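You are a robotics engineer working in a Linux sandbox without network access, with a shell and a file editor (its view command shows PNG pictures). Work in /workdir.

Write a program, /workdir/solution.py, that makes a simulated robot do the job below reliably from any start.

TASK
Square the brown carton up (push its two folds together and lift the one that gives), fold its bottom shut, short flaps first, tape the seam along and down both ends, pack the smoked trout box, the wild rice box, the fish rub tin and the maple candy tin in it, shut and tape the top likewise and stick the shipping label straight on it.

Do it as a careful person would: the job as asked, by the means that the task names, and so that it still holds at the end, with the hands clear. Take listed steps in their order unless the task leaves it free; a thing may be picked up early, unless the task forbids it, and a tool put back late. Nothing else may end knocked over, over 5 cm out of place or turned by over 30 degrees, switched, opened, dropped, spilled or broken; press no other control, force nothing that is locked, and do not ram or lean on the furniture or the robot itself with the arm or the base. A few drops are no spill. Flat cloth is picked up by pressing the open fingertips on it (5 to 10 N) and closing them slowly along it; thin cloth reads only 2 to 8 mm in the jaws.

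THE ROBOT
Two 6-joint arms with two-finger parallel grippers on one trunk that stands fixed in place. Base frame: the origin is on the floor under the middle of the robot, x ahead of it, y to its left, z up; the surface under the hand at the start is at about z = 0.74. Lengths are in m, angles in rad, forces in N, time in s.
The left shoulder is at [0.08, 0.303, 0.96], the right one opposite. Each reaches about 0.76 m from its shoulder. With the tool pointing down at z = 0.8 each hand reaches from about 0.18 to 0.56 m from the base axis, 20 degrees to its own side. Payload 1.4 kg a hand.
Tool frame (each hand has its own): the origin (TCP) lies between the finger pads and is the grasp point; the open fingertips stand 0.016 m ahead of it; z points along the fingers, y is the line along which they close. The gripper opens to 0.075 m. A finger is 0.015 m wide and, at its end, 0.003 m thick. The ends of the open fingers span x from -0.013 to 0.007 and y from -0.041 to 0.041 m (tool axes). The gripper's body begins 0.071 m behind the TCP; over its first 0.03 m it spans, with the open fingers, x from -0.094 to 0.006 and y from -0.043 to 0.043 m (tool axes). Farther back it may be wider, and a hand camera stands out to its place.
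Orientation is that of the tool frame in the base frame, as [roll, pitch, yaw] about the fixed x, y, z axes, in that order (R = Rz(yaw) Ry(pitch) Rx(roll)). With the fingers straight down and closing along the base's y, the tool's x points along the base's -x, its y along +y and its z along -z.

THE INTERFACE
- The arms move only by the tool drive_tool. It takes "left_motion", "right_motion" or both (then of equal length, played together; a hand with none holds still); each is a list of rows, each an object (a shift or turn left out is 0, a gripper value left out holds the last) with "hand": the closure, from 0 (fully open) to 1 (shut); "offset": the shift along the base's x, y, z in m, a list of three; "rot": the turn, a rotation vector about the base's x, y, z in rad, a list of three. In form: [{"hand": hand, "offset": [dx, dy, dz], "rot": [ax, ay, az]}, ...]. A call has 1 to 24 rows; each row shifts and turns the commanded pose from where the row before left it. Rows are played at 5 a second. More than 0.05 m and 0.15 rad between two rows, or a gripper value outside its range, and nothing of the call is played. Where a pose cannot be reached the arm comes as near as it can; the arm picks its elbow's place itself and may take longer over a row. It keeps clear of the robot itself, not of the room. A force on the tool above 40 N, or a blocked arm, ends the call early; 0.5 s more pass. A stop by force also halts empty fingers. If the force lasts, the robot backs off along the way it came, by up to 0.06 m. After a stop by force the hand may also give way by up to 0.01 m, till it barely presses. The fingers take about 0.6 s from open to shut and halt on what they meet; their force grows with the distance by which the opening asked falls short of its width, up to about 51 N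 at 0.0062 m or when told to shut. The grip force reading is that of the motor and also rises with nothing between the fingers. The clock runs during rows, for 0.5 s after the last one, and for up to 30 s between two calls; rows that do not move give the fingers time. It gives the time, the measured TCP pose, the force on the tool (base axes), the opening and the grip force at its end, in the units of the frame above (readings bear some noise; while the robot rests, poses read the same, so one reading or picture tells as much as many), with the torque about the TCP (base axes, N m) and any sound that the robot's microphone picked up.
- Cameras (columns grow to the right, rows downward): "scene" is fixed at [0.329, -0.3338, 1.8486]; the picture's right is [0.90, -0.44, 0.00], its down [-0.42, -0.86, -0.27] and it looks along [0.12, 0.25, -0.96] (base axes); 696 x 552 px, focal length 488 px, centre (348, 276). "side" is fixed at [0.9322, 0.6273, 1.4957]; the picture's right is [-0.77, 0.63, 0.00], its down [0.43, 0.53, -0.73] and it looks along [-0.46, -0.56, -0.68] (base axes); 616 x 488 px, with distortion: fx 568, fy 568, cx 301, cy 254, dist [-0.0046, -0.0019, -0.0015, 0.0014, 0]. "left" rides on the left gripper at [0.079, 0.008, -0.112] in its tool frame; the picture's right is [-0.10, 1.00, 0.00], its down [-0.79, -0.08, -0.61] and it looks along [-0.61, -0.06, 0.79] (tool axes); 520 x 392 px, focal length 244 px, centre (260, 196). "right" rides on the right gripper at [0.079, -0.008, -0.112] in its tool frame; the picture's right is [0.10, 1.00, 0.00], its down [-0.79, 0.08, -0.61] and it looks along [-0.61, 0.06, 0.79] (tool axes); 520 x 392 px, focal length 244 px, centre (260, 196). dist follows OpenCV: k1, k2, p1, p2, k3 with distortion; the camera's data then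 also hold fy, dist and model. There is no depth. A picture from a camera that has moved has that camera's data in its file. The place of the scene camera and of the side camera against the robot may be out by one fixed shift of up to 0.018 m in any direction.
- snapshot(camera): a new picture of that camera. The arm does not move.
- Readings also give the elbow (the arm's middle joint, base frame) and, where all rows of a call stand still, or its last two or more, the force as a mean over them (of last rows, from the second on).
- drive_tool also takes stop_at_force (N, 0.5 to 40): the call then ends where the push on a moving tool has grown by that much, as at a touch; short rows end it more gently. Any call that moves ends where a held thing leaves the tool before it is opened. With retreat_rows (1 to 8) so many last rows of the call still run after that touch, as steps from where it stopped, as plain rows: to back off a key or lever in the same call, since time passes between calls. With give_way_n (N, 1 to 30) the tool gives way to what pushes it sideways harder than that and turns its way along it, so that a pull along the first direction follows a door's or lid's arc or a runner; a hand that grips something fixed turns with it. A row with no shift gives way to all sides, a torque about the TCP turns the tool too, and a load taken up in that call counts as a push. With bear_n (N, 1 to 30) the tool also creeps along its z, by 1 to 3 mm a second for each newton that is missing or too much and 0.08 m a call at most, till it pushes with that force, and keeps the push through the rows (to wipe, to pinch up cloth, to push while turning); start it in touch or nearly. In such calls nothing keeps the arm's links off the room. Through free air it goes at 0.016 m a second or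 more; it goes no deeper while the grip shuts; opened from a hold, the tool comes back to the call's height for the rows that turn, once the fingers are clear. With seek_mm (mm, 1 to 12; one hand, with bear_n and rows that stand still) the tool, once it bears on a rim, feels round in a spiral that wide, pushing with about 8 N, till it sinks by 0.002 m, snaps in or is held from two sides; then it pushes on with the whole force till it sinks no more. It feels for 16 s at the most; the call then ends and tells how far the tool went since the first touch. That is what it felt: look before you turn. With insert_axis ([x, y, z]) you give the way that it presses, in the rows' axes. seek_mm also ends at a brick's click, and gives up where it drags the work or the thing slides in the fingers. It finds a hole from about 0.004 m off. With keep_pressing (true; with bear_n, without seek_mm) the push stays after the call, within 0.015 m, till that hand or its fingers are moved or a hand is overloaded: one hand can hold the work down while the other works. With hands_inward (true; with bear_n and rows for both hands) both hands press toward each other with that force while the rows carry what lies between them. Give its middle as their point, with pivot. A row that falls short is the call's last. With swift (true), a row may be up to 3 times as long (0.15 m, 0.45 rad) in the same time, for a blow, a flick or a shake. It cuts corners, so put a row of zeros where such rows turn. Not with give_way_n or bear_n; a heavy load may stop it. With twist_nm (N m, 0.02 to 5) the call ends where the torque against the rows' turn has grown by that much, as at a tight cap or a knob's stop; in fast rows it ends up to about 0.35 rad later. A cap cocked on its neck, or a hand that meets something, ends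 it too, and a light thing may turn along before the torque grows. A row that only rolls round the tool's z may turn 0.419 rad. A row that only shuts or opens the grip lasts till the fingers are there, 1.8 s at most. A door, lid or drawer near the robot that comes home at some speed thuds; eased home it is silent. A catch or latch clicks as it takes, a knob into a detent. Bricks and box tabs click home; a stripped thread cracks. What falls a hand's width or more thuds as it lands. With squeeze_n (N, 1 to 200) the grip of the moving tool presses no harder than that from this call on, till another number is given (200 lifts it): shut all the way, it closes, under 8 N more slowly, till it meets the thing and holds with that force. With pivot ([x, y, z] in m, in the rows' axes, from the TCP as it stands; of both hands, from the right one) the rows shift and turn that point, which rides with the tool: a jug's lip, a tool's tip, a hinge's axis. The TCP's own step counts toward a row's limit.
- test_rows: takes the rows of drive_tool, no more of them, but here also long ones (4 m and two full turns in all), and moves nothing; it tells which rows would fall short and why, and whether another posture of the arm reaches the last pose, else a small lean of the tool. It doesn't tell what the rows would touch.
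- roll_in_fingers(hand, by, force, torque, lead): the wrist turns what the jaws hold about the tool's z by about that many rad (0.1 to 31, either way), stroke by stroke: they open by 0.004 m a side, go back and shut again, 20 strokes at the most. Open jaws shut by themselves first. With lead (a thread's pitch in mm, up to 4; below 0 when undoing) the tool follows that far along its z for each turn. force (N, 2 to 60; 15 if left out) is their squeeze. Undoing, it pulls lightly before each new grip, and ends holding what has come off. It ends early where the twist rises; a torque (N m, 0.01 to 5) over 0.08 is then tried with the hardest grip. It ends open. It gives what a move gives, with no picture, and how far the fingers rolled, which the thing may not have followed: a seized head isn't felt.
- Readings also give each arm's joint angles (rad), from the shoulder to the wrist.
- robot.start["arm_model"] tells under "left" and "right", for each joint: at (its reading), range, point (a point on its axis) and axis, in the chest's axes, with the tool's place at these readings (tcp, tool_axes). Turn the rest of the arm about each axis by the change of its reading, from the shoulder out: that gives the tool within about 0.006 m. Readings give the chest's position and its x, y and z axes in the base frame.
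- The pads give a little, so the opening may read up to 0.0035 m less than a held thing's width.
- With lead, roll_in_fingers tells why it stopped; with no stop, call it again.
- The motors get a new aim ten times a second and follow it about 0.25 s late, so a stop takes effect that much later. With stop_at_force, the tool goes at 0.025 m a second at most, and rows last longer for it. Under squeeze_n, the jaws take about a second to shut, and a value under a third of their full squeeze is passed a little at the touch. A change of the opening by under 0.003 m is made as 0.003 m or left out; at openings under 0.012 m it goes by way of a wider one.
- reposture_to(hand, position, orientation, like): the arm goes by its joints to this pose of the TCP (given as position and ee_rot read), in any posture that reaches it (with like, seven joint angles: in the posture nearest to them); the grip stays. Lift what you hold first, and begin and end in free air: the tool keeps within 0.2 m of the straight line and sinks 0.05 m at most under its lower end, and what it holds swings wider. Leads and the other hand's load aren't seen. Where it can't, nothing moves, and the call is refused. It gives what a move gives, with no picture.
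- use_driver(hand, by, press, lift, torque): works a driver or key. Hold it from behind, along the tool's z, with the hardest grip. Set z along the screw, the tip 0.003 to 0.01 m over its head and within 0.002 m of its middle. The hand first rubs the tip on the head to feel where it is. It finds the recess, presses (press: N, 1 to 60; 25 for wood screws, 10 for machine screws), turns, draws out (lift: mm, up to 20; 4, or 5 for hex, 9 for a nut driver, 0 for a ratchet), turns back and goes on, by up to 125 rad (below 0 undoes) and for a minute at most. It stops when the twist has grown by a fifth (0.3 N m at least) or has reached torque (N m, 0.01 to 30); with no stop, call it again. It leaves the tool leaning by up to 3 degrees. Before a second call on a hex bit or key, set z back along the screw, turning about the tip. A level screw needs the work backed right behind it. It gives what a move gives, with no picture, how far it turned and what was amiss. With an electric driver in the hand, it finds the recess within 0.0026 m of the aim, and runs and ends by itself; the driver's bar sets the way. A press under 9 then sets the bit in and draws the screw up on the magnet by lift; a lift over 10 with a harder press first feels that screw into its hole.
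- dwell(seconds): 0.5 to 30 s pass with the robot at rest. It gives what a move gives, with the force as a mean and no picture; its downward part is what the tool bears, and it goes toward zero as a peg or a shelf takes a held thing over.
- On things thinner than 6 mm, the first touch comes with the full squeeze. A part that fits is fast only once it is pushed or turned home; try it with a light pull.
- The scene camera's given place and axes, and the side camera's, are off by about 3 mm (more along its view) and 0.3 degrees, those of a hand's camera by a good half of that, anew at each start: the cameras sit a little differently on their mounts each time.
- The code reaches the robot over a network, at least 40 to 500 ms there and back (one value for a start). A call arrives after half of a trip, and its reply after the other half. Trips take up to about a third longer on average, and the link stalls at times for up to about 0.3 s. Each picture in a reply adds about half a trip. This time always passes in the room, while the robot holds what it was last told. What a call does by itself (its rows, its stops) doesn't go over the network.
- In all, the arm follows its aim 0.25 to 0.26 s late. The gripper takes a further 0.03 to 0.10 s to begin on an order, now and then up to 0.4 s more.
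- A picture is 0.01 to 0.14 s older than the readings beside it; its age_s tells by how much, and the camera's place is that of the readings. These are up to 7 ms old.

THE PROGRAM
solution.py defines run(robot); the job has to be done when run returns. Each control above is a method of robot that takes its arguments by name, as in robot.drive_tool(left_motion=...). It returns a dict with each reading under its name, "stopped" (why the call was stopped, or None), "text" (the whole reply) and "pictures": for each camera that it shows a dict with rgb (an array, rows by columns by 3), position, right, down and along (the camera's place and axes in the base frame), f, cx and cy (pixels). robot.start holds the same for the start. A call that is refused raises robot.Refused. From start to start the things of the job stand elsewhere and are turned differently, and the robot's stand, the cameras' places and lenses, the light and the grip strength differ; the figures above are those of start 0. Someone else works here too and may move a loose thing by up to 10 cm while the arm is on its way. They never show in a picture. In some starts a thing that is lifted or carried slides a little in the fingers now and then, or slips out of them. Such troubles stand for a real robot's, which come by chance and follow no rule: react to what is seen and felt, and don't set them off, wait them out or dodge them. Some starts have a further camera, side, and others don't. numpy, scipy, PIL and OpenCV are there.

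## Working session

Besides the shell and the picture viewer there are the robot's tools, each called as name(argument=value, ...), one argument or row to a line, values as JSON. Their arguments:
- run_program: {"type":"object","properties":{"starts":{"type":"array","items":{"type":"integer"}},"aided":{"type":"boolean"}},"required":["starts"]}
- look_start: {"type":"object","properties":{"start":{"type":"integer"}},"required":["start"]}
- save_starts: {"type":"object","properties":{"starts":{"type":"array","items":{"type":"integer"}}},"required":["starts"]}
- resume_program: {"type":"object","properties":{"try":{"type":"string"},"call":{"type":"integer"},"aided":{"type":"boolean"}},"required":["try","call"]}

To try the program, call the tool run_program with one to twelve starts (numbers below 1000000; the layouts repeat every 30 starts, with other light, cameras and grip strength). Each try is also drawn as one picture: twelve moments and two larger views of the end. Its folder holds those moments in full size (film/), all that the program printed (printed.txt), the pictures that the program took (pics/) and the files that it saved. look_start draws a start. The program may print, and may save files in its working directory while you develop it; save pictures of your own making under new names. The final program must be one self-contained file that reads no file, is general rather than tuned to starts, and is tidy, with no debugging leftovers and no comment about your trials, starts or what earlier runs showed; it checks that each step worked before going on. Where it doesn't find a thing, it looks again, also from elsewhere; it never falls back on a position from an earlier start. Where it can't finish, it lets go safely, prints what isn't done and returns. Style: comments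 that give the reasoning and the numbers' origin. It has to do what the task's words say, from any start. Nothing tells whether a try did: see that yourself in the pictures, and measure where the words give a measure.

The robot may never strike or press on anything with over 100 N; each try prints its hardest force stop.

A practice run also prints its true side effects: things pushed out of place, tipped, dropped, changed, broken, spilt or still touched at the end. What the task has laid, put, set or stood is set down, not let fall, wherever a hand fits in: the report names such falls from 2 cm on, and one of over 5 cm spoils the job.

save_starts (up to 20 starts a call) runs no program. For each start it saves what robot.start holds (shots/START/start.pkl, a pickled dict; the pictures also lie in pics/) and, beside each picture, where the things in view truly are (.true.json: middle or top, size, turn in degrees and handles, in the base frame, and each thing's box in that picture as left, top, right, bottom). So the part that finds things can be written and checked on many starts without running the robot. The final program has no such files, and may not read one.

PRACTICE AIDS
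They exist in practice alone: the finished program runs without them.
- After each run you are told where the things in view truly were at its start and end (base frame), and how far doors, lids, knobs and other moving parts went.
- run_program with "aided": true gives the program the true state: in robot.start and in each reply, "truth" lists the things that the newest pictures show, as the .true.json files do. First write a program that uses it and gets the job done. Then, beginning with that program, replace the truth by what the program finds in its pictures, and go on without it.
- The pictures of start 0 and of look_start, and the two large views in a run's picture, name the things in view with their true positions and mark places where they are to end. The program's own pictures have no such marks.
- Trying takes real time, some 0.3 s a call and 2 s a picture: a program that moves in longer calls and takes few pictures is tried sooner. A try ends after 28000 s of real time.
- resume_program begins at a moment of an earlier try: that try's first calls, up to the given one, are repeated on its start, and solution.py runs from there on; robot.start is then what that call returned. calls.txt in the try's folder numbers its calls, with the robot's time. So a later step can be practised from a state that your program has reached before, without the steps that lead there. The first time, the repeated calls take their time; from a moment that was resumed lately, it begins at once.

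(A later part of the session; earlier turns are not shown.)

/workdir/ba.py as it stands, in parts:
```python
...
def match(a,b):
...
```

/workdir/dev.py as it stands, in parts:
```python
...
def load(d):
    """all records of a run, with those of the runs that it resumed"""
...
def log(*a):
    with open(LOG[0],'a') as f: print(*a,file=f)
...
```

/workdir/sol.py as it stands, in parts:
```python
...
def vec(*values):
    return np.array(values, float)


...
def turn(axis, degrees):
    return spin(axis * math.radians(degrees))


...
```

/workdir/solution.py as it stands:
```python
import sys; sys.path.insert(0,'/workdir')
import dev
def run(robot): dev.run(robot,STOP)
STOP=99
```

```bash
cd /workdir && cat st && ./st 095_3 4 80 | cut -c1-220 | tail -70; ls runs/095_start3/pics | tail -8; cat dev.py
```

```text
#!/bin/bash
# st RUN_S STEP [count] [skip]: log from a step's start
d=$(ls -d /workdir/runs/$(printf %03d $((10#${1%_*})))_start${1#*_})
n=$(grep -h "^== $2 [a-z]" $d/log.txt | head -1 | sed 's/.*call \([0-9]*\).*/\1/'); m=$(grep -h "^== $(($2+1)) [a-z]" $d/log.txt | head -1 | sed 's/.*call \([0-9]*\).*/\1/')
W=${W:-140} ./lg $1 $((n+1+${4:-0})) $([ -n "$3" ] && echo $((n+$3+${4:-0})) || echo ${m:-99999}) | sed 's/ [a-z_]*_\([a-z]*\):/ \1:/; s/ t90 / /; s/ T\[[^]]*\]//'
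150 flaps:1512 R[1,-3,-2 r0 w37.6] 
151 = fit_carton (418,32 h0.8 (3.59 -4.38 -0.312 0.625 -10.5) 0.904) T 
152 flaps:1515 L[4,3,5 r1 w60.2] R[3,-4,1 r0 w59.7] c 422,28,871 h0.5 w80 B[0 -0 0 -2] 
153 flaps:1516 L[6,2,1 r1 w60.2] R[2,-3,3 r1 w59.7] 
156 = share still_there 0.001
156 = still_there True 
157 flaps:1519 L[1,-1,-1 r0 w60.2] R[-2,0,-6 r1 w59.7] 
158 flaps:1520 L[1,2,-3 r1 w2.7] R[-3,-1,-5 r1 w2.7] c 423,31,871 h0.5 w80 B[1 0 0 -2] 
159 flaps:1523 L[0,4,-2 r1 w2.7] R[0,-1,-6 r1 w2.7] c 455,-102,875 h5.6 w90 B[-0 1 0 -2] 
160 flaps:1524 L[0,5,1 r1 w2.7] R[-1,-1,-3 r1 w2.7] 
163 flaps:1550 L[4,2,-4 r1 w2.7] R[1,-1,1 r0 w55.5] c 457,-106,872 h5.1 w90 B[-5 0 0 -2] 
165 flaps:1551 R[2,-3,-1 r1 w55.3] c 459,-106,871 h5.1 w89 B[-6 122 0 -2] 
166 flaps:1552 R[0,-2,2 r0 w75.0] c 459,-106,872 h5.1 w89 B[-6 68 0 -2] 
168 flaps:1554 R[-1,-1,-1 r1 w75.0] c 458,-106,871 h5.4 w89 B[-5 126 0 -2] 
169 flaps:1555 R[-1,-1,-1 r1 w23.8] c 459,-102,871 h5.1 w90 B[-5 155 1 -2] 
170 flaps:1564 L[3,2,0 r0 w54.7] c 458,-102,871 h5.4 w90 B[1 155 1 -2] 
172 flaps:1565 L[2,7,3 r2 w54.3] c 456,-98,871 h6.4 w92 B[129 155 1 -2] 
173 flaps:1566 L[-2,5,-5 r2 w34.8] c 456,-98,871 h6.4 w92 B[75 155 1 -2] 
176 flaps:1568 L[-6,3,2 r1 w34.8] c 456,-98,871 h6.4 w92 B[101 155 5 -] 
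177 flaps:1569 R[-1,3,-1 r0 w70.5] c 458,-98,871 h6.4 w92 B[101 101 5 -2] 
178 held:1575 R[-2,-1,-3 r0 w70.5] c 458,-98,871 h6.4 w92 B[101 101 4 -2] 
179 = fit_carton (454,-96 h5.9 (7.34 -6.03 95 95 2) 0.603) T c 458,-98,871 h6.4 w92 B[101 101 4 -2]
181 flap:1637 R[-1,1,3 r0 w50.3] c 458,-98,871 h6.4 w92 B[101 100 4 -2] 
183 flap:1639 R[6,0,-4 r1 w50.5] c 458,-99,871 h6.4 w92 B[101 95 5 3] 
184 over:1609 L[1,5,0 r2 w35.0] R[-2,-2,-4 r1 w50.7] c 450,-102,872 h5.4 t89 w92 B[102 94 6 14] 
185 over:1609 L[1,5,0 r2 w35.2] R[-1,-2,-4 r1 w50.9] c 450,-102,872 h5.4 w92 B[102 94 6 25] 
186 over:1609 L[-1,4,0 r2 w35.2] R[9,-2,1 r3 w51.1] c 447,-104,871 h4.6 w92 B[102 94 6 30] 
187 over:1609 L[-1,4,0 r2 w35.2] R[6,-2,2 r3 w50.9] c 447,-104,871 h4.6 w92 B[102 94 6 40] 
188 over:1609 L[-1,4,0 r2 w35.0] R[-2,-3,-8 r1 w50.7] c 447,-104,871 h4.6 w92 B[102 94 5 67] 
189 over:1609 L[0,4,1 r2 w34.8] R[-2,-4,-8 r1 w50.3] c 450,-104,871 h4.4 w92 B[102 94 4 91] 
190 over:1609 L[-1,3,0 r2 w34.8] R[8,0,3 r3 w50.3] 
191 over:1614 R[9,0,3 r3 w50.3] 
192 over:1616 L[0,4,0 r2 w34.8] R[-7,-2,-10 r2 w50.3] c 450,-104,871 h4.6 w92 B[102 94 4 86] 
193 over:1616 L[0,4,0 r2 w34.8] R[1,1,-3 r0 w50.3] c 451,-104,871 h4.6 w92 B[102 94 3 53] 
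194 over:1616 L[0,4,0 r2 w34.8] R[1,1,-4 r0 w50.3] c 451,-104,871 h4.6 w92 B[102 94 3 52] 
195 flap:1641 R[0,0,-1 r1 w50.3] c 452,-104,871 h4.4 w92 B[102 94 3 52] 
197 held:1575 R[0,1,-3 r0 w50.3] c 452,-104,871 h4.6 w92 B[103 94 2 52] 
198 = fit_carton (450,-102 h3.9 (4.06 53.2 95 94.4 2) 0.548) T c 452,-104,871 h4.6 w92 B[103 94 2 52]
200 flap:1658 R[-2,-1,0 r0] c 452,-104,871 h4.4 w92 B[103 94 2 52] 
201 flap:1659 R[6,2,2 r1] c 452,-104,871 h4.4 w92 B[104 94 2 57] 
202 flap:1662 L[-5,6,-6 r1 w59.7] c 451,-104,871 h4.6 w92 B[89 94 -2 56] 
203 over:1609 L[-2,7,-6 r2 w60.0] R[0,1,-2 r0] c 448,-104,871 h3.8 w92 B[89 94 8 62] 
204 over:1609 L[-1,10,-7 r3 w60.2] R[0,1,0 r0] D89 c 448,-102,871 h2.3 w92 B[89 94 28 62] 
205 over:1609 L[0,9,-12 r3 w59.9] R[0,1,-1 r0] c 448,-102,871 h2.3 w92 B[89 94 56 62] 
206 over:1609 L[-7,9,-12 r2 w59.7] R[0,1,-2 r0] c 448,-102,871 h2.3 w92 B[89 94 82 62] 
207 over:1609 L[-6,8,9 r2 w59.5] D95 R[2,1,-1 r1] c 454,-102,871 h2.3 w92 B[90 94 90 65] 
208 over:1614 L[-6,8,9 r2 w59.5] D95 
209 over:1616 L[-4,8,-10 r2 w59.7] R[1,1,-1 r1] c 452,-102,871 h2.3 w92 B[90 94 86 62] 
210 over:1616 L[-4,8,-6 r2 w59.7] R[0,1,-1 r0] c 451,-102,871 h2.0 w92 B[89 94 57 62] 
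211 over:1616 L[-4,7,-8 r1 w59.7] R[-1,1,-1 r0] c 451,-102,871 h2.0 w92 B[89 94 51 62] 
212 flap:1664 L[-3,5,-10 r1 w59.7] R[0,1,-6 r1] c 450,-102,871 h2.0 w92 B[89 94 51 51] 
214 held:1575 R[-2,2,-4 r1] 
215 = fit_carton (447,-100 h1.2 (54.6 52.1 95 95 2) 0.361) T c 450,-102,871 h2.0 w92 B[89 94 51 51]
216 seam:1675 L[-2,7,-4 r2 w54.7] 
219 seam:1677 L[-11,6,13 r0 w54.3] D96 c 461,-101,871 h1.0 w92 B[89 94 79 58] 
== 219 FAILED the long flaps did not lie flat @shut_bottom:1871 shut:1693 hold_seam:1679
228_scene.json
228_scene.png
246_scene.json
246_scene.png
251_scene.json
251_scene.png
252_side.json
252_side.png
# Development harness: records every call, logs moves against the truth, replays records for resuming.
import sys,os,pickle,traceback,copy,time,glob
import numpy as np, cv2
import sol
from sol import *
class Diverged(BaseException): pass
def pack_reply(r):
    r=dict(r)
    if r.get('pictures'): r['pictures']={k:dict(v,rgb=cv2.imencode('.png',np.asarray(v['rgb']),[cv2.IMWRITE_PNG_COMPRESSION,1])[1]) for k,v in r['pictures'].items()}
    return r
def unpack_reply(r):
    r=dict(r)
    if r.get('pictures'): r['pictures']={k:dict(v,rgb=cv2.imdecode(v['rgb'],1)) for k,v in r['pictures'].items()}
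    return r
def load(d):
    """all records of a run, with those of the runs that it resumed"""
    out={}
    with open(d+'/rec.pkl','rb') as f:
        while True:
            try: x=pickle.load(f)
            except Exception: break
            if x[0]=='parent': out.update({n:v for n,v in load(x[1]).items() if n<=x[2]})
            else: out[x[0]]=x[1:]
    return out
def same(a,b):
    if isinstance(a,dict): return isinstance(b,dict) and a.keys()==b.keys() and all(same(a[k],b[k]) for k in a)
    if isinstance(a,list): return isinstance(b,list) and len(a)==len(b) and all(map(same,a,b))
    if isinstance(a,float): return abs(a-b)<TOL[0]
    return a==b
EXP=[]; LAST=[1e9]; TOL=[2e-4]; SNAPS={}; PEEK={}
class Refused(Exception): pass
class Proxy:
    def __init__(s,robot,rec=None,upto=0,n=0,out=None):
        s.robot,s.rec,s.upto,s.n,s.out=robot,rec,upto,n,out; s.heard=''
        s.Refused=robot.Refused if robot else Refused
        s.start=unpack_reply(rec[0][2]) if rec else robot.start
        s.real=rec[upto][2].get('real',upto) if rec else 0; s.truth={}; s.time=0; s.note(s.start)
        if out and not rec: s.write((0,'start',{},pack_reply(s.start)))
    def peek(s,cam,name):
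        s.real+=1
        try: cv2.imwrite('peek_%s_%s.png'%(name,cam),np.asarray(s.robot.snapshot(camera=cam)['pictures'][cam]['rgb'])[...,::-1])
        except s.Refused: s.real-=1
    def write(s,x):
        with open(s.out,'ab') as f: pickle.dump(x,f)
    def note(s,r):
        s.time=r.get('time',s.time); s.heard+=' '.join(l for l in r.get('text','').splitlines() if 'heard' in l)
        if 'truth' in r: s.truth={t['name'].replace('brown carton ',''):t for t in r['truth']}
    def __getattr__(s,c):
        if c not in('drive_tool','snapshot','dwell'): raise AttributeError(c)
        def f(**a):
            if s.n<s.upto:
                c0,a0,r=s.rec[s.n+1]
                if not s.robot and (c0!=c or not same(a0,a)): raise Diverged()
                r=unpack_reply(r)
            elif not s.robot or s.n>=LAST[0]: raise Diverged()
            else:
                r=getattr(s.robot,c)(**a); s.real+=1; s.write((s.n+1,c,a,dict(pack_reply(r),real=s.real)))
                for cam in SNAPS.get(s.n+1,()): s.peek(cam,'%d'%(s.n+1))
            s.n+=1; s.note(r); return r
        return f
LOG=['log.txt']
def log(*a):
    with open(LOG[0],'a') as f: print(*a,file=f)
def where(depth=2,skip=('move','play','travel','roll','call','look','wrapped','settle','park','let_go')):
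    f=sys._getframe(depth); o=[]
    while f and len(o)<1:
        if f.f_code.co_filename.endswith(('sol.py','solution.py')) and f.f_code.co_name not in skip and f.f_code.co_name[0]!='<': o.append('%s:%d'%(f.f_code.co_name,f.f_lineno))
        f=f.f_back
    return '<'.join(o)
def mm(v): return ','.join('%d'%round(x*1e3) for x in v)
def carton(T):
    """true middle, heading"""
    if 'left wall' in T and 'right wall' in T:
        l,r=vec(*T['left wall']['centre']),vec(*T['right wall']['centre'])
        return (l+r)/2,wrap(heading_of(l-r)-90,180)
def state(T):
    c=carton(T); o=''
    if c: o='c %s h%.1f t%d w%.0f'%(mm(c[0]),c[1],T.get('brown carton',{}).get('tilt',-1),T['left wall']['now'])
    for e in('bottom','top'):
        a=[T.get('%s %s flap'%(w,e),{}).get('now') for w in('left','right','front','back')]
        if any(x is not None and abs(x)>1.5 for x in a) and not all(x is None or abs(x-90)<1.5 for x in a): o+=' %s[%s]'%(e[0].upper(),' '.join('-' if x is None else '%.0f'%x for x in a))
    return o
def thing(T,n):
    t=T.get(n)
    return '%s y%d t%d'%(mm(t['handles'][0] if 'handles' in t else t['centre']),t['yaw'],t['tilt']) if t else '-'
def show(x):
    if isinstance(x,Place): return '%s h%.1f'%(mm(x.p[:2]),x.heading)
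    if isinstance(x,(tuple,list,np.ndarray)): return '('+' '.join(map(show,x))+')'
    if isinstance(x,(float,np.floating)): return '%.3g'%x
    return str(x)
def instrument(px):
    M=Rig.move; last=['']
    def wrapped(self,left=None,right=None,*a,**k):
        if EXP and px.n>=px.upto:
            f=sys._getframe(1); L={}
            while f: L={**f.f_locals,**L}; f=f.f_back
            EXP.pop()(self,L); raise Diverged()
        n0=px.n; h0=len(px.heard)
        try: return M(self,left,right,*a,**k)
        finally:
            w=where(); o='%d %.0fs %s'%(px.n,px.time,w)+('*' if sys._getframe(1).f_code.co_name=='settle' else '')
            for h,ways in(('left',left),('right',right)):
                if ways is not None: A=self.arms[h]; o+=' %s[%s r%.0f w%.1f]'%(h[0].upper(),mm(A.lag()),math.degrees(norm(rotvec(A.pose()[1]@A.R.T))),A.opening*1e3)+(' D%d'%(norm(A.sent[0]-A.pose()[0])*1e3) if norm(A.sent[0]-A.pose()[0])>.08 else '')
            s=state(px.truth)
            if any(k in w for k in('gun','set_down','lay_tape','tape_seam')): s+=' G '+thing(px.truth,'blue tape gun')
            if 'label' in w: s+=' Lb '+thing(px.truth,'shipping label')
            if any(k in w for k in('good','inside')): s+=' | '+' | '.join(thing(px.truth,g.name) for g in GOODS)
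            if s!=last[0]: o+=' '+s
            if px.robot and px.n>px.upto:
                for key,cams in PEEK.items():
                    if w.startswith(key) and sys._getframe(1).f_code.co_name!='settle':
                        for cam in cams: px.peek(cam,'%d'%px.n)
            last[0]=s; log(o,px.heard[h0:].replace('\n',' ')[:60])
    Rig.move=wrapped
    def spy(name,true):
        F=getattr(sol,name)
        def wrapped(*a,**k):
            r=F(*a,**k); log('%d  = %s %s %s'%(px.n,name,show(r),true(*a))); return r
        setattr(sol,name,wrapped)
    spy('spot_good',lambda v,g:'%s %s T %s'%(v.hand or'',g.name[:5],thing(px.truth,g.name)))
    spy('spot_gun',lambda v:'%s T %s'%(v.hand or'',thing(px.truth,'blue tape gun')))
    spy('spot_label',lambda v:'%s T %s'%(v.hand or'',thing(px.truth,'shipping label')))
    def flat(v):
        t=px.truth.get('brown carton'); return 'T %s h%d'%(mm((vec(*t['centre'])-.08*ahead(t['yaw']+180))[:2]),wrap(t['yaw']+90)) if t else ''
    spy('spot_flat',flat); spy('fit_carton',lambda *a:'T '+state(px.truth))
    for n in('still_there',)+tuple(getattr(sol,n).__name__ for n in dir(sol) if n.startswith('is_') and n!='is_tin'): spy(n,lambda *a:'')
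    def seat_true(rig):
        t=px.truth.get('blue tape gun')
        if not t: return ''
        p,R=rig.right.pose(); h=R.T@(vec(*t['handles'][0])-p); c=R.T@(vec(*t['centre'])-vec(*t['handles'][0]))
        return 'T h %s tilt %.1f'%(mm(h),-math.degrees(math.atan2(c[2],c[0])))
    spy('gun_seat',seat_true)
    TC=sol.tape_contrast
    def tc(*a):
        r=TC(*a); log('%d  = contrast %s'%(px.n,' '.join('%d'%(x*100) for x in r))); return r
    sol.tape_contrast=tc
    SH=sol.share
    def sh(*a):
        r=SH(*a); w=sys._getframe(1).f_code.co_name
        if w in('stick_label','is_labelled','still_there'): log('%d  = share %s %.3f'%(px.n,w,r))
        return r
    sol.share=sh
    A=sol.adjust
    def adjust(views):
        key='/workdir/v/adj_%x.pkl'%int(sum(int(v.rgb[::7,::7].sum())*(i+1) for i,v in enumerate(views)))
        r=pickle.load(open(key,'rb')) if os.path.exists(key) else A(views); pickle.dump(r,open(key,'wb'))
        log('  = adjust miss %.2f scene %s'%(r[1],mm(r[0][0,:3])),*[np.degrees(r[0][i,6:12]).round(1) for i in(1,2)]); return r
    sol.adjust=adjust
def go(px,ck=None,stop=99,save=None,after=None):
    instrument(px)
    try:
        if ck: k0,px.n,rig,bench=pickle.load(open(ck,'rb')); rig.robot=px
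        else: rig=Rig(px); k0=0; bench=survey(rig)
        for k,(name,step) in enumerate(STEPS):
            if k<k0: continue
            if save: rig.robot=None; pickle.dump((k,px.n,rig,bench),open(save,'wb')); rig.robot=px
            if k>=stop: break
            log('== %d %s (call %d, %.0f s)'%(k,name,px.n,px.time)); step(rig,bench)
        else: rig.park(*SIDE)
        if after: after(rig,bench)
        log('== END',px.n,px.time); ok='ok'
    except Failed as e:
        ok='FAILED %s @%s'%(e,' '.join('%s:%d'%(f.name,f.lineno) for f in traceback.extract_tb(e.__traceback__)[1:] if f.name not in('wrapped','move','play'))); log('==',px.n,ok)
    except Exception: ok=traceback.format_exc()[-500:]; log(ok)
    if px.robot:
        print(px.n,ok[:200])
        if ok!='ok':
            for cam in('scene','side'):
                try: px.snapshot(camera=cam)
                except Exception: pass
def run(robot,stop=99,after=None,last=1e9):
    LAST[0]=last
    try: run1(robot,stop,after)
    except Diverged: pass
def run1(robot,stop,after):
    """resume/START.pkl, if there, says what to resume"""
    start=os.getcwd().split('_start')[-1]; cfg='/workdir/resume/%s.pkl'%start
    if robot.start['time']>0:
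        parent,upto,ck=pickle.load(open(cfg,'rb')); px=Proxy(robot,load(parent),upto,out='rec.pkl'); px.write(('parent',parent,upto)); go(px,ck,stop,after=after)
    else: go(Proxy(robot,out='rec.pkl'),None,stop,after=after)
```

```bash
cd /workdir && grep -h "hold_seam" runs/089_*/log.txt runs/09[0-5]_*/log.txt | grep -v '\*' | grep " D[0-9]" | cut -c1-150 | sed 's/hold_seam:[0-9]*//' | head -60
```

```text
212 462s  L[-3,1,8 r0 w53.9] D97  B[90 95 90 90] 
441 933s  L[1,3,9 r1 w54.2] D96  T[90 94 90 90] 
250 477s  L[-4,2,7 r1 w54.0] D94  B[90 95 90 90] T[0 - -1 2] 
470 889s  L[-6,2,8 r1 w54.0] D94  T[90 95 90 90] 
255 473s  L[-4,2,9 r0 w54.5] D96  B[90 95 90 90] 
495 904s  L[-3,-2,9 r1 w54.1] D96  T[90 94 90 90] 
222 415s  L[-3,1,9 r1 w55.1] D97 c 444,-112,871 h0.8 t90 w92 B[90 94 90 90] 
463 842s  L[-2,-1,9 r1 w54.3] D96 c 448,-108,792 h2.8 t90 w92 T[90 94 90 90] 
203 481s  L[-4,3,7 r1 w54.4] D93  B[90 94 90 90] T[0 - -1 2] 
450 1035s  L[-2,0,7 r1 w54.4] D94  T[90 93 90 90] 
229 459s  L[-2,2,10 r1 w54.4] D97  B[90 95 90 90] 
469 917s  L[0,0,10 r1 w54.2] D99  T[90 94 90 90] 
227 430s  L[-5,-1,9 r1 w54.6] D96  B[90 95 90 90] 
199 402s  L[-5,3,8 r1 w55.1] D95  B[90 94 90 90] 
437 836s  L[-3,1,9 r1 w54.7] D96  T[90 96 90 90] 
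215 404s  L[-1,2,10 r1 w54.6] D97 c 443,-108,871 h-4.1 t-1 w92 B[90 95 90 90] 
249 475s  L[-3,2,8 r1 w54.1] D93  B[90 95 90 90] 
481 898s  L[-2,-3,9 r0 w55.0] D94  T[90 94 90 90] 
221 419s  L[-2,1,9 r1 w54.5] D98 c 441,-110,871 h-2.6 t90 w92 
265 526s  L[-5,1,8 r1 w54.7] D94  B[90 94 90 90] 
523 1012s  L[-3,-1,8 r1 w54.2] D95  T[90 94 90 90] 
228 431s  L[-5,2,7 r0 w54.3] D95  B[90 94 90 90] 
479 880s  L[-4,1,8 r1 w54.5] D94  T[90 94 90 89] 
223 463s  L[-1,1,9 r1 w54.2] D97  B[90 95 90 90] 
227 490s  L[-1,1,8 r1 w55.0] D95  B[91 95 90 90] 
494 1030s  L[-5,-3,8 r1 w54.2] D94  T[90 94 90 90] 
571 1193s  L[-11,9,8 r3 w54.1] D88 
648 1356s  L[-11,8,8 r3 w54.4] D87 
202 461s  L[-2,1,9 r1 w54.7] D96  B[90 94 90 90] 
460 1000s  L[-1,-1,9 r1 w54.7] D98  T[90 95 90 90] 
219 454s  L[-11,6,13 r0 w54.3] D96 c 461,-101,871 h1.0 t90 w92 B[89 94 79 58] T[0 - -3 -] 
228 427s  L[-4,0,8 r1 w54.6] D93  B[90 95 90 90] T[0 - -2 2] 
492 880s  L[-3,-2,9 r1 w55.0] D93  B[90 92 90 90] T[90 96 90 90] 
220 452s  L[-6,-1,8 r1 w54.5] D95  B[90 95 90 90] 
484 941s  L[-2,0,9 r1 w54.5] D94  T[90 95 90 90] 
240 476s  L[-2,0,6 r1 w54.2] D89  B[90 95 90 90] T[0 - -1 2] 
319 635s  L[-7,14,6 r3 w54.5] D83 c 452,-105,871 h-0.5 t90 w92 B[90 95 90 90] T[0 - -3 -] 
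405 804s  L[-6,12,5 r3 w54.7] D84 c 452,-109,871 h-1.0 t90 w92 B[90 95 90 90] T[0 - -2 -] 
```

```bash
cd /workdir && grep -n "contrast\|gun_seat\|is_taped\|^==" runs/095_start7/log.txt runs/095_start13/log.txt | cut -c10-170; ls runs/095_start7/pics | tr '\n' ' ' | sed 's/[0-9]*_[a-z]*.json //g' | tail -c 900
```

```text
start7/log.txt:29:== 0 lay the tape gun ready (call 43, 104 s)
start7/log.txt:50:== 1 make room (call 62, 140 s)
start7/log.txt:116:== 2 square the carton up (call 112, 224 s)
start7/log.txt:153:== 3 stand it bottom up (call 147, 298 s)
start7/log.txt:174:== 4 fold its bottom shut (call 167, 331 s)
start7/log.txt:242:== 5 tape its bottom (call 240, 476 s)
start7/log.txt:253:252  = gun_seat ((0 0 0) 0) T h -63,4,-7 tilt -2.8
start7/log.txt:283:283  = gun_seat ((0 0 0) 0) T h -61,-2,-4 tilt -0.8
start7/log.txt:308:310  = contrast 57 56 54 54 52 50 48 45 44 43 41 39 37
start7/log.txt:309:312 619s is_taped:1844 L[-1,0,3 r1 w74.7] R[-1,-1,0 r1 w74.9] c 448,-105,871 h-0.5 t90 w92 B[90 95 90 90] 
start7/log.txt:310:313  = contrast 8 3 1 2
start7/log.txt:311:314  = contrast 45 39 39 41
start7/log.txt:312:315 621s is_taped:1848 L[-2,1,-4 r1 w74.7] R[-1,-2,-1 r0 w74.9] 
start7/log.txt:313:315  = is_taped False 
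start7/log.txt:333:337  = gun_seat ((0 0 0) 0) T h -56,3,-17 tilt -26.0
start7/log.txt:364:369  = gun_seat ((0 0 0) 0) T h -57,-1,-15 tilt -24.0
start7/log.txt:388:395  = contrast 57 57 56 54 52 50 47 46 44 43 42 40 37
start7/log.txt:389:397 788s is_taped:1844 L[3,2,2 r0 w74.9] R[-2,0,2 r1 w74.7] c 450,-109,871 h-1.0 t90 w92 B[90 95 90 90] 
start7/log.txt:390:398  = contrast 27 6 2 3
start7/log.txt:391:399  = contrast 42 42 40 41
start7/log.txt:392:400 790s is_taped:1848 L[0,2,-3 r1 w74.9] R[-4,-1,-1 r0 w74.7] 
start7/log.txt:393:400  = is_taped False 
start7/log.txt:412:421  = gun_seat ((0 0 0) 0) T h -63,3,-6 tilt -2.4
start7/log.txt:443:453  = gun_seat ((0 0 0) 0) T h -62,-1,-3 tilt -0.8
start7/log.txt:468:480  = contrast 58 56 55 55 53 50 48 46 45 44 42 40 37
start7/log.txt:469:482 957s is_taped:1844 L[-2,2,-3 r1 w74.6] R[-5,1,4 r1 w74.7] c 451,-110,871 h-1.0 t90 w92 B[90 95 90 90] 
start7/log.txt:470:483  = contrast 11 5 2 2
start7/log.txt:471:484  = contrast 37 40 38 43
start7/log.txt:472:485 959s is_taped:1848 L[-2,3,-3 r1 w74.6] R[-4,0,-2 r1 w74.7] 
start7/log.txt:473:485  = is_taped False 
start7/log.txt:474:== 485 FAILED the tape does not stick @tape_bottom:1875 tape_seam:1867
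start13/log.txt:29:== 0 lay the tape gun ready (call 43, 111 s)
start13/log.txt:50:== 1 make room (call 62, 150 s)
start13/log.txt:104:== 2 square the carton up (call 100, 217 s)
start13/log.txt:140:== 3 stand it bottom up (call 135, 300 s)
start13/log.txt:161:== 4 fold its bottom shut (call 155, 336 s)
start13/log.txt:228:== 5 tape its bottom (call 227, 490 s)
start13/log.txt:242:242  = gun_seat ((0 0 0) 0) T h -60,1,-10 tilt -2.5
start13/log.txt:272:273  = gun_seat ((0.00369 0 -0.0105) -0.927) T h -56,-6,-2 tilt -0.1
start13/log.txt:296:299  = contrast 53 53 53 51 53 51 49 50 49 49 49 48 52
start13/log.txt:297:301 646s is_taped:1844 L[-1,1,0 r0 w75.0] R[3,-4,1 r1 w74.9] c 444,-116,871 h-3.3 t90 w92 B[91 95 90 90] 
start13/log.txt:298:302  = contrast 35 29 32 36
start13/log.txt:299:303  = contrast 49 47 47 47
start13/log.txt:300:304 649s is_taped:1848 L[0,2,-3 r1 w75.0] R[1,-4,-3 r2 w74.9] 
start13/log.txt:301:304  = is_taped True 
start13/log.txt:302:== 6 turn it upright (call 304, 649 s)
start13/log.txt:321:== 7 pack the goods (call 323, 695 s)
start13/log.txt:438:== 8 fold its top shut (call 423, 881 s)
start13/log.txt:505:== 9 tape its top (call 494, 1030 s)
start13/log.txt:519:509  = gun_seat ((0 0 0) 0) T h -59,1,-6 tilt -1.7
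start13/log.txt:549:540  = gun_seat ((0 0 0) 0) T h -54,-6,3 tilt 1.0
start13/log.txt:573:566  = contrast 33 0 1 0 0 22 48 49 50 47 47 46 48
start13/log.txt:574:566  = is_taped False 
start13/log.txt:593:586  = gun_seat ((0 0 0) 0) T h -58,1,-6 tilt -1.1
start13/log.txt:623:617  = gun_seat ((0 0 0) 0) T h -54,-6,2 tilt 0.7
start13/log.txt:647:643  = contrast 33 0 1 0 42 51 51 48 46 48 48 46 48
start13/log.txt:648:643  = is_taped False 
start13/log.txt:667:663  = gun_seat ((0 0 0) 0) T h -58,1,-7 tilt -1.8
start13/log.txt:697:694  = gun_seat ((0 0 0) 0) T h -54,-6,1 tilt 0.3
start13/log.txt:721:720  = contrast 32 0 1 0 41 49 49 48 47 45 47 48 50
start13/log.txt:722:720  = is_taped False 
start13/log.txt:723:== 720 FAILED the tape does not stick @tape_top:1883 tape_seam:1867
 018_left.png 022_left.png 025_left.png 027_left.png 032_right.png 034_right.png 037_right.png 039_right.png 042_right.png 045_right.png 049_right.png 052_right.png 054_right.png 057_scene.png 058_scene.png 062_right.png 079_scene.png 080_scene.png 084_left.png 097_scene.png 101_left.png 115_scene.png 119_left.png 135_scene.png 136_scene.png 141_scene.png 148_scene.png 153_scene.png 173_scene.png 174_scene.png 179_scene.png 196_scene.png 201_scene.png 227_scene.png 248_scene.png 267_scene.png 272_scene.png 273_scene.png 276_right.png 283_right.png 316_right.png 344_scene.png 345_scene.png 348_left.png 349_right.png 357_scene.png 358_scene.png 363_right.png 372_right.png 406_right.png 432_scene.png 433_scene.png 436_left.png 437_right.png 446_scene.png 447_scene.png 452_right.png 459_right.png 492_right.png 519_scene.png 520_scene.png 523_left.png 524_right.png 526_scene.png 527_side.png 
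```

```bash
cd /workdir && cat mont.py; ls runs/095_start13/pics | grep png | tail -22 | tr '\n' ' '; ./py - <<'E'
import cv2,numpy as np
d='runs/095_start7/pics/'
ims=[cv2.imread(d+n) for n in('348_left.png','436_left.png','523_left.png','349_right.png')]
cv2.imwrite('v/m.png',np.vstack([np.hstack(ims[:2]),np.hstack(ims[2:])]))
E
```

```text
import sys,cv2,numpy as np,glob,os
# usage: mont.py run cols scale [pattern ...]
run=sys.argv[1]
if run=='last': run=sorted(glob.glob('/workdir/runs/*'))[-1]
else: run=glob.glob('/workdir/runs/%s*'%run)[0]
cols=int(sys.argv[2]); sc=float(sys.argv[3]); pats=sys.argv[4:] or ['*']
fs=[]
for p in pats:
    fs+=[f for f in sorted(glob.glob(run+'/'+(p if '/' in p else 'pics/'+p)+'.png')) if not os.path.basename(f).startswith('000')]
ims=[]
for f in fs:
    im=cv2.resize(cv2.imread(f),None,fx=sc,fy=sc,interpolation=cv2.INTER_CUBIC if sc>1 else cv2.INTER_AREA); cv2.putText(im,os.path.basename(f)[:-4],(3,14),0,.5,(0,255,255),1); ims.append(im)
H=max(i.shape[0] for i in ims);W=max(i.shape[1] for i in ims)
o=np.zeros((H*((len(ims)+cols-1)//cols),W*cols,3),np.uint8)
for k,i in enumerate(ims): o[k//cols*H:k//cols*H+i.shape[0],k%cols*W:k%cols*W+i.shape[1]]=i
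cv2.imwrite('/workdir/v/m.png',o); print(run,len(ims),o.shape)
534_scene.png 539_right.png 547_right.png 579_right.png 605_scene.png 606_scene.png 612_scene.png 613_scene.png 618_right.png 626_right.png 658_right.png 684_scene.png 685_scene.png 691_scene.png 692_scene.png 697_right.png 705_right.png 737_right.png 762_scene.png 763_scene.png 764_scene.png 765_side.png 
```

View /workdir/v/m.png

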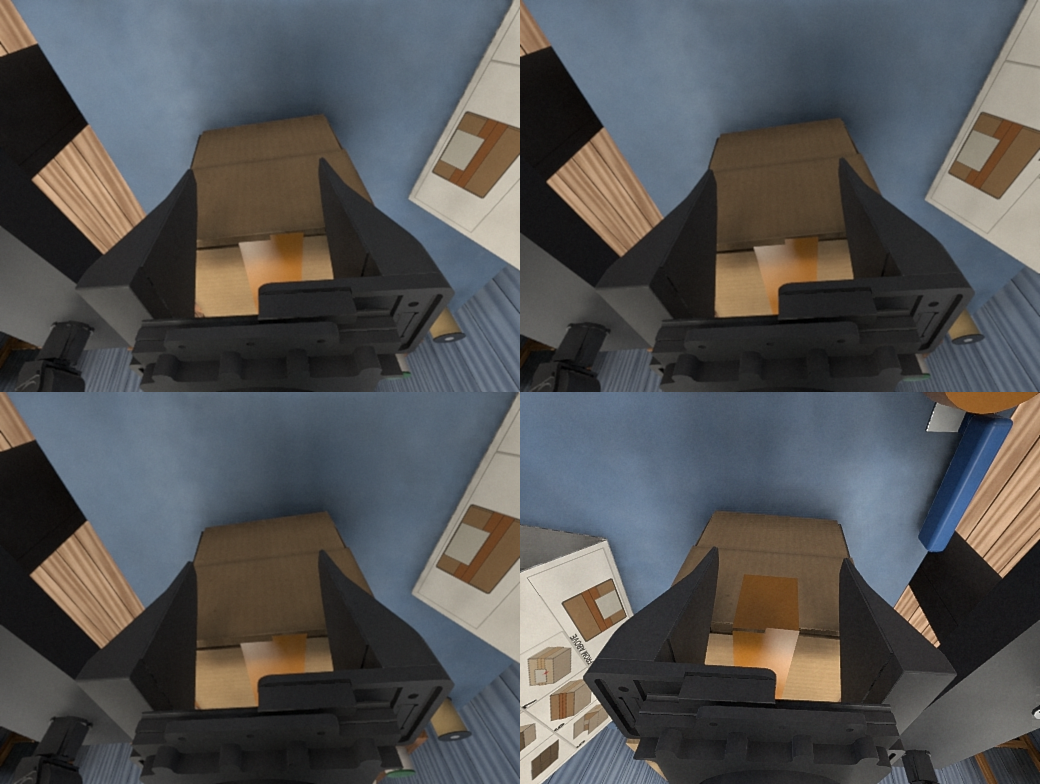

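```bash
cd /workdir && sed -n 278,305p runs/095_start7/log.txt | cut -c1-170 | sed 's/ t90 w92//; s/B\[[^]]*\]//; s/lay_tape://'; echo; grep -n "= gun_seat" runs/095_start4/log.txt | head -2;  awk '/= gun_seat/{n++} n==2' runs/095_start4/log.txt | head -16 | cut -c1-170 | sed 's/ t90 w92//; s/B\[[^]]*\]//; s/lay_tape://'; grep -h "= gun_seat" runs/095_*/log.txt | cut -c1-100 | awk 'NR%2==0' | head -30
```

```text
278 542s 1780 L[-3,-2,-4 r1 w0.0]   G 433,-111,1169 y-87 t91 
279 544s 1782 R[-2,0,-7 r1 w21.8]   G 431,27,1151 y-87 t91 heard: rip, rip
280 548s 1783 R[-1,0,-4 r2 w21.8]   G 432,170,1099 y-88 t91 heard: rip, rip
281 549s 1784 R[-3,0,6 r1 w21.8]   G 428,216,1082 y-87 t92 
282 552s 1785 R[-2,-2,5 r1 w21.8]  G 433,274,989 y-89 t91 
283  = gun_seat ((0 0 0) 0) T h -61,-2,-4 tilt -0.8
284 554s 1787 R[-2,-2,10 r1 w21.8]  G 433,274,952 y-89 t91 
285 558s 1788 L[-3,-1,4 r1 w0.0]   G 433,274,952 y-89 t91 
286 560s 1790* L[0,2,-2 r1 w0.0] 
287 560s 1790* L[2,-2,3 r1 w0.0] 
288 563s 1791 L[3,-3,4 r1 w0.0] D84 
289 564s 1792 R[-3,1,-17 r2 w21.8]   G 429,267,920 y-88 t90 
290 566s 1793 R[5,-10,-14 r4 w21.8]   G 438,255,925 y-91 t91 
291 567s 1794 R[4,-11,-2 r3 w21.8]   G 439,254,905 y-92 t91 
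292 568s 1795 R[2,-5,0 r1 w21.8]   G 439,262,908 y-90 t91 
294 575s 1797 L[-2,-3,-3 r1 w0.0]  T[0 - -1 2] G 439,263,908 y-90 t91 
295 577s 1800 R[-2,0,-6 r1 w21.8]  T[0 - -1 2] G 429,228,1005 y-88 t91 
296 580s 1800 R[-1,2,-3 r1 w21.8]   G 429,163,1077 y-86 t92 
297 581s 1800 R[-2,-1,3 r2 w21.8]   G 430,197,1085 y-86 t92 heard: snap
298 583s 1800 R[-3,0,5 r2 w21.8]   G 428,248,1087 y-86 t93 
299 588s use_gun:1819 R[0,0,-3 r1 w21.8]   G 436,-340,1121 y-86 t92 
300 593s set_down:1187 R[-5,3,2 r1 w21.8]   T[- 0 -1 2] G 257,-269,802 y-84 t1 
301 594s set_down:1188* R[-2,-2,-1 r1 w21.8]   T[- 0 -1 2] G 260,-272,800 y-85 t1 
302 595s set_down:1188* R[0,-1,0 r0 w21.8]   T[- 0 -1 2] G 262,-273,800 y-85 t1 
303 596s set_down:1189 R[-3,-2,1 r1 w21.8]   T[- 0 -1 2] G 261,-273,769 y-85 t1 
304 597s set_down:1190 R[-2,-2,1 r1 w21.8] 
305 600s set_down:1190 R[-2,-2,2 r1 w54.9]   T[- 0 -1 2] G 261,-273,769 y-85 t0 
306 602s set_down:1191 R[-3,-3,1 r1 w54.9]   G 261,-273,769 y-85 t0 

240:242  = gun_seat ((0.00328 0 -0.00703) -1.38) T h -59,4,-4 tilt -1.1
271:274  = gun_seat ((0.00438 0 -0.0058) -0.112) T h -58,-5,2 tilt -0.4
274  = gun_seat ((0.00438 0 -0.0058) -0.112) T h -58,-5,2 tilt -0.4
275 502s 1787 R[-1,-8,5 r0 w21.9]  G 457,267,951 y-91 t90 
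276 507s 1788 L[1,3,1 r0 w0.0]   G 457,267,951 y-91 t90 
277 507s 1790* L[0,2,1 r1 w0.0] 
278 510s 1791 L[1,-2,6 r1 w0.0] D89   G 456,268,950 y-91 t90 
279 511s 1792 R[-1,-4,-15 r2 w21.9]   G 453,263,927 y-90 t90 
280 512s 1793 R[4,-11,-9 r2 w21.9]   G 459,255,932 y-92 t90 heard: rip
281 513s 1794 R[4,-13,-3 r2 w21.9]   G 460,254,908 y-92 t90 heard: rip
282 515s 1795 R[2,-7,4 r1 w21.9]   G 461,260,915 y-91 t91 
284 521s 1797 L[1,3,-3 r0 w0.0]  G 460,260,916 y-91 t91 
285 523s 1800 R[0,-2,-6 r0 w21.9]  G 454,225,1009 y-90 t90 
286 525s 1800 R[-1,-3,-5 r0 w21.9]   G 452,157,1077 y-89 t91 
287 526s 1800 R[-1,-5,1 r1 w21.9]   G 454,191,1087 y-89 t91 
288 528s 1800 R[-1,-5,5 r1 w21.9]   G 455,240,1091 y-89 t91 heard: snap
289 533s use_gun:1819 R[1,-2,-1 r1 w21.9]   G 442,-343,1125 y-88 t91 
290 538s set_down:1187 R[-5,-4,0 r1 w21.9]   G 259,-269,797 y-60 t6 
309  = gun_seat ((0 0 0) 0) T h -57,-4,-4 tilt -0.5
565  = gun_seat ((0 0 0) 0) T h -60,-4,0 tilt -0.5
272  = gun_seat ((0.00257 0 -0.00255) -0.824) T h -59,-2,0 tilt -0.9
522  = gun_seat ((0.00846 0 -0.00103) -0.379) T h -53,-2,3 tilt -0.9
273  = gun_seat ((0.00369 0 -0.0105) -0.927) T h -56,-6,-2 tilt -0.1
540  = gun_seat ((0 0 0) 0) T h -54,-6,3 tilt 1.0
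617  = gun_seat ((0 0 0) 0) T h -54,-6,2 tilt 0.7
694  = gun_seat ((0 0 0) 0) T h -54,-6,1 tilt 0.3
246  = gun_seat ((0 0 0) 0) T h -61,-2,-3 tilt 0.0
274  = gun_seat ((0.00438 0 -0.0058) -0.112) T h -58,-5,2 tilt -0.4
536  = gun_seat ((0.00328 0 -0.00642) -1.04) T h -60,-4,4 tilt 0.1
266  = gun_seat ((-0.00188 0 -0.0112) -0.743) T h -60,-4,-7 tilt -1.1
528  = gun_seat ((-0.00189 0 -0.0113) -1.3) T h -61,-4,-4 tilt -0.6
283  = gun_seat ((0 0 0) 0) T h -61,-2,-4 tilt -0.8
369  = gun_seat ((0 0 0) 0) T h -57,-1,-15 tilt -24.0
453  = gun_seat ((0 0 0) 0) T h -62,-1,-3 tilt -0.8
```

```bash
cd /workdir && ./py - <<'E'
import cv2,numpy as np
d='runs/095_start13/pics/'
ims=[cv2.resize(cv2.imread(d+n)[120:330,240:480],None,fx=2,fy=2,interpolation=cv2.INTER_CUBIC) for n in('606_scene.png','685_scene.png')]
s=cv2.imread(d+'765_side.png')
s=cv2.resize(s[100:310,180:420],None,fx=2,fy=2,interpolation=cv2.INTER_CUBIC) if s is not None else ims[0]*0
cv2.imwrite('v/m.png',np.hstack(ims+[s]))
E
```

```text
(no output)
```

View /workdir/v/m.png

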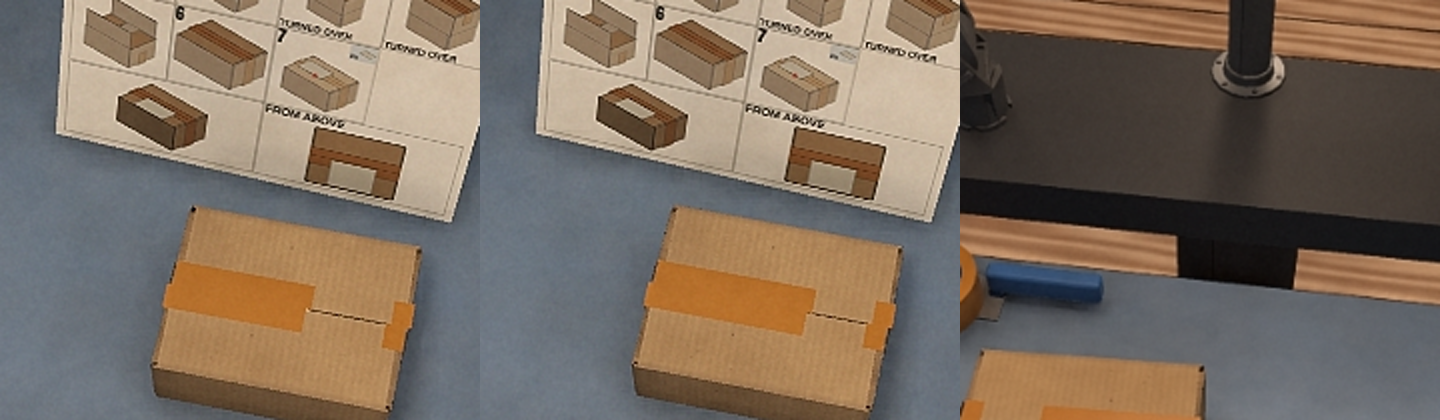

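```bash
cd /workdir && f(){ sed 's/ t90 w9[0-9]//; s/[BT]\[[^]]*\]//g; s/lay_tape://' | cut -c1-150; }; sed -n 536,549p runs/095_start13/log.txt | f; echo;  sed -n 259,272p runs/095_start13/log.txt | f; echo; awk '/= gun_seat/{n++} n==3' runs/095_start4/log.txt | tail -14 | f;  cat parts/10_geometry.py | sed -n 1,140p | grep -n "ROLLER\|GUN_\|def " ; grep -n "ROLLER\|^GUN\|^ROLL" parts/40* parts/45*; cat t4.py
```

```text
526 1087s 1770 L[-6,-3,6 r1 w54.6] D92 R[-8,48,5 r17 w21.8]   G 435,-239,1076 y101 t91 heard: rip
527 1089s 1771 L[-5,-3,8 r2 w54.6] D93 R[1,5,13 r4 w21.8]   G 439,-275,1087 y62 t93 
528 1090s 1773 R[0,-1,11 r4 w21.8]   G 437,-253,1100 y-9 t94 
529 1092s 1774 R[0,-6,0 r2 w21.8]   G 437,-226,1109 y-78 t91 
530 1094s 1775 R[-1,-5,0 r2 w21.8]   G 435,-181,1105 y-85 t91 
531 1096s 1777 R[-2,-5,-2 r2 w21.8]   G 435,-181,1092 y-89 t90 
532 1097s 1777 R[-1,-9,-3 r1 w21.8]   G 436,-160,1092 y-90 t90 
533 1098s 1777 R[-2,-10,-3 r1 w21.8]   G 434,-130,1092 y-89 t90 
535 1106s 1780 L[-1,2,-4 r0 w0.0] c 448,-108,792 h2.8  G 434,-129,1092 y-90 t90 
536 1109s 1782 R[-1,-7,-3 r2 w21.8]   G 431,6,1075 y-88 t90 heard: snap, rip
537 1112s 1783 R[-1,-7,0 r3 w21.8]   G 426,149,1026 y-87 t91 heard: rip, rip
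538 1114s 1784 R[0,-6,7 r3 w21.8]  G 424,197,1006 y-87 t91 
539 1117s 1785 R[1,-9,7 r2 w21.8]  G 427,254,916 y-89 t91 
540  = gun_seat ((0 0 0) 0) T h -54,-6,3 tilt 1.0

259 547s 1770 L[-3,0,7 r1 w55.0] D94 R[0,0,0 r2 w21.9] D82   G 418,-286,1153 y53 t92 
260 548s 1771 L[-2,0,8 r1 w55.0] D95 R[0,-1,-1 r1 w21.9]   G 418,-287,1153 y54 t92 
261 550s 1773 R[2,2,5 r4 w21.8]   G 419,-257,1175 y-14 t94 
262 552s 1774 R[1,-5,-3 r1 w21.8]   G 422,-230,1186 y-79 t92 
263 553s 1775 R[2,-6,-3 r1 w21.8]   G 425,-188,1182 y-85 t92 
264 555s 1777 R[2,-5,-4 r1 w21.8]   G 426,-187,1171 y-90 t91 heard: rip
265 557s 1777 R[1,-7,-4 r1 w21.8]   G 427,-164,1171 y-91 t91 heard: rip
266 558s 1777 R[1,-9,-5 r1 w21.8]   G 429,-135,1170 y-90 t91 heard: rip
268 566s 1780 L[1,3,-1 r0 w0.0] c 443,-114,871 h-3.1  G 429,-135,1170 y-90 t91 
269 569s 1782 R[3,-4,-4 r2 w21.8] c 443,-114,871 h-3.1  G 437,4,1155 y-90 t91 heard: rip, rip
270 572s 1783 R[2,-7,0 r4 w21.8]   G 444,143,1106 y-91 t91 heard: rip, rip
271 574s 1784 R[1,-6,5 r3 w21.8]   G 445,191,1085 y-91 t92 
272 576s 1785 R[2,-8,7 r2 w21.8]  G 452,251,996 y-92 t91 
273  = gun_seat ((0.00369 0 -0.0105) -0.927) T h -56,-6,-2 tilt -0.1

521 924s 1769 R[0,-1,-2 r1 w21.9]   G 466,-277,1074 y106 t89 
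522 926s 1770 L[-3,-2,7 r1 w55.4] D90 R[-10,53,1 r17 w21.9]   G 459,-229,1075 y110 t89 heard: rip, snap, rip
523 928s 1771 L[-3,-2,8 r1 w55.4] D92 R[1,10,11 r4 w21.9]   G 465,-265,1087 y80 t92 
524 929s 1773 R[2,4,10 r3 w21.9]   G 464,-243,1103 y-45 t92 
525 930s 1774 R[1,-1,-1 r0 w21.9]   G 461,-215,1111 y-89 t90 
526 932s 1775 R[0,-2,-3 r0 w21.9]   G 458,-171,1105 y-90 t89 
527 933s 1777 R[1,1,-6 r1 w21.9]   G 461,-169,1092 y-95 t88 heard: rip
528 934s 1777 R[1,-3,-6 r1 w21.9]   G 459,-148,1091 y-94 t88 heard: rip
529 936s 1777 R[0,-4,-6 r1 w21.9]   G 457,-118,1091 y-95 t88 
531 943s 1780 L[0,0,0 r1 w0.0] 
532 946s 1782 R[1,-1,-7 r1 w21.9]   G 450,21,1073 y-90 t88 heard: rip, rip
533 949s 1783 R[1,0,-2 r2 w21.9]   G 443,165,1024 y-88 t89 heard: rip, rip
534 950s 1784 R[0,1,4 r1 w21.9]   G 439,212,1003 y-88 t90 
535 952s 1785 R[2,-1,5 r0 w21.9]   G 439,271,912 y-88 t90 
17:def vec(*values):
21:def norm(v):
25:def unit(v):
29:def at_height(p, z):
33:def ahead(heading):
38:def heading_of(v):
42:def wrap(angle, period=360):
46:def spin(rotation_vector):
50:def rotvec(R):
54:def turn(axis, degrees):
58:def frame(z, x):
68:def down(yaw=0, pitch=0, roll=0):
73:def tip_at(p, R, x=0.0, y=0.0):
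78:def closure(opening):
97:def shoulder(hand):
101:def chain(hand, q):
112:def forward(hand, q):
116:def inverse(hand, p, R):
135:def joint_torques(hand, q, forces):
parts/40_vision.py:17:GUN_AXIS = TABLE + 0.029
parts/40_vision.py:18:ROLL, ROLLER = vec(0.131, 0.027, 0), vec(0.238, -0.033, 0)
parts/40_vision.py:83:GUN_SHAPE = [block(0.066, 0.012, 0.016, 0.042) + X * 0.005, drum(0.055, 0.005, 0.053) + ROLL]
from views import *
np.set_printoptions(precision=4,suppress=True,linewidth=220)
rig,rec=calibrated('runs/094_start10')
def seat(view,p,R,HUB,FZ,free=False):
    logs=np.log(cv2.GaussianBlur(view.rgb.astype(np.float32),(0,0),1.0)+8)
    patches,_=ndimage.label(logs[...,0]-logs[...,2]<0.45)
    hub=ndimage.binary_fill_holes(patches==patches[40,200])
    rim=np.argwhere(hub&~ndimage.binary_erosion(hub,border_value=1))[:,::-1]
    eye=R.T@(view.p-p); rays=view.bearings(rim)@view.R.T@R
    def miss(x):
        T=turn(Y,x[2]*1000); e,r=eye@T,rays@T
        q=e+r*(FZ+(x[3] if free else 0)-e[2])/r[:,2:]
        return np.linalg.norm(q[:,:2]-x[:2],axis=1)-HUB
    f=optimize.least_squares(miss,(.076,-.027,0,0),x_scale=1e-3)
    return f.x*(1,1,1000,1),np.std(f.fun).round(5)
for n in (481,497,499,501):
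    v=view_at(rig,rec,n); p,R=rig.right.pose(); t=[t for t in rec[n][2]['truth'] if 'gun' in t['name']][0]
    h=R.T@(vec(*t['handles'][0])-p); c=R.T@(vec(*t['centre'])-vec(*t['handles'][0])); tilt=-math.degrees(math.atan2(c[2],c[0]))
    print(n,'left_position' in rec[n][2],h,'%.1f'%tilt,seat(v,p,R,.0345,-.022),seat(v,p,R,.0345,-.022,True))
```

```bash
cd /workdir && cat > t9.py <<'E'
import sys,glob,re,dev
from dev import *
np.set_printoptions(precision=1,suppress=True,linewidth=220)
def gunvec(t): return vec(*t['centre'])-vec(*t['handles'][0])
for d in sorted(glob.glob('runs/%s_*'%sys.argv[1])):
    rec=load(d); t=[t for t in rec[0][2]['truth'] if 'gun' in t['name']][0]
    c=turn(Z,-t['yaw'])@gunvec(t); a0=math.degrees(math.atan2(c[1],c[0]))
    o=''
    for l in open(d+'/log.txt'):
        m=re.match(r'(\d+) \d+s lay_tape:(%s) '%sys.argv[2],l)
        if m:
            r=rec[int(m.group(1))][2]; T={t['name']:t for t in r['truth']}; t=T.get('blue tape gun')
            if not t: continue
            g=gunvec(t); s=math.degrees(math.atan2(-g[2],-g[1]))
            o+=' [%.0f %s f%s %s]'%(s,re.search(r'R\[(\S+)',l).group(1),','.join('%.0f'%x for x in r['right_contact_force'][1:]),'RIP' if 'rip' in l else '-')
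        if '= is_taped' in l: print(d[-7:],'%.1f'%a0,o); o=''
E
./py t9.py 095 1777
```

```text
_start1 10.6  [64 -1,1,-2 f-1,6 RIP] [63 0,-5,-3 f-3,3 -] [62 1,-5,-3 f-3,3 RIP]
_start1 10.6  [63 -2,0,-4 f1,6 RIP] [63 -1,-5,-4 f-3,4 -] [62 -2,-4,-5 f-4,6 RIP]
start10 11.0  [63 0,1,-6 f-0,6 -] [63 1,-3,-6 f-2,1 RIP] [63 0,-3,-6 f-4,3 RIP]
start10 11.0  [64 -1,1,-6 f-0,6 RIP] [63 -2,-2,-6 f-2,3 RIP] [63 -2,-1,-6 f-3,4 RIP]Traceback (most recent call last):
  File "/workdir/t9.py", line 6, in <module>
    rec=load(d); t=[t for t in rec[0][2]['truth'] if 'gun' in t['name']][0]
                   ~~~~~~~~~~~~~~~~~~~~~~~~~~~~~~~~~~~~~~~~~~~~~~~~~~~~~^^^
IndexError: list index out of range
```

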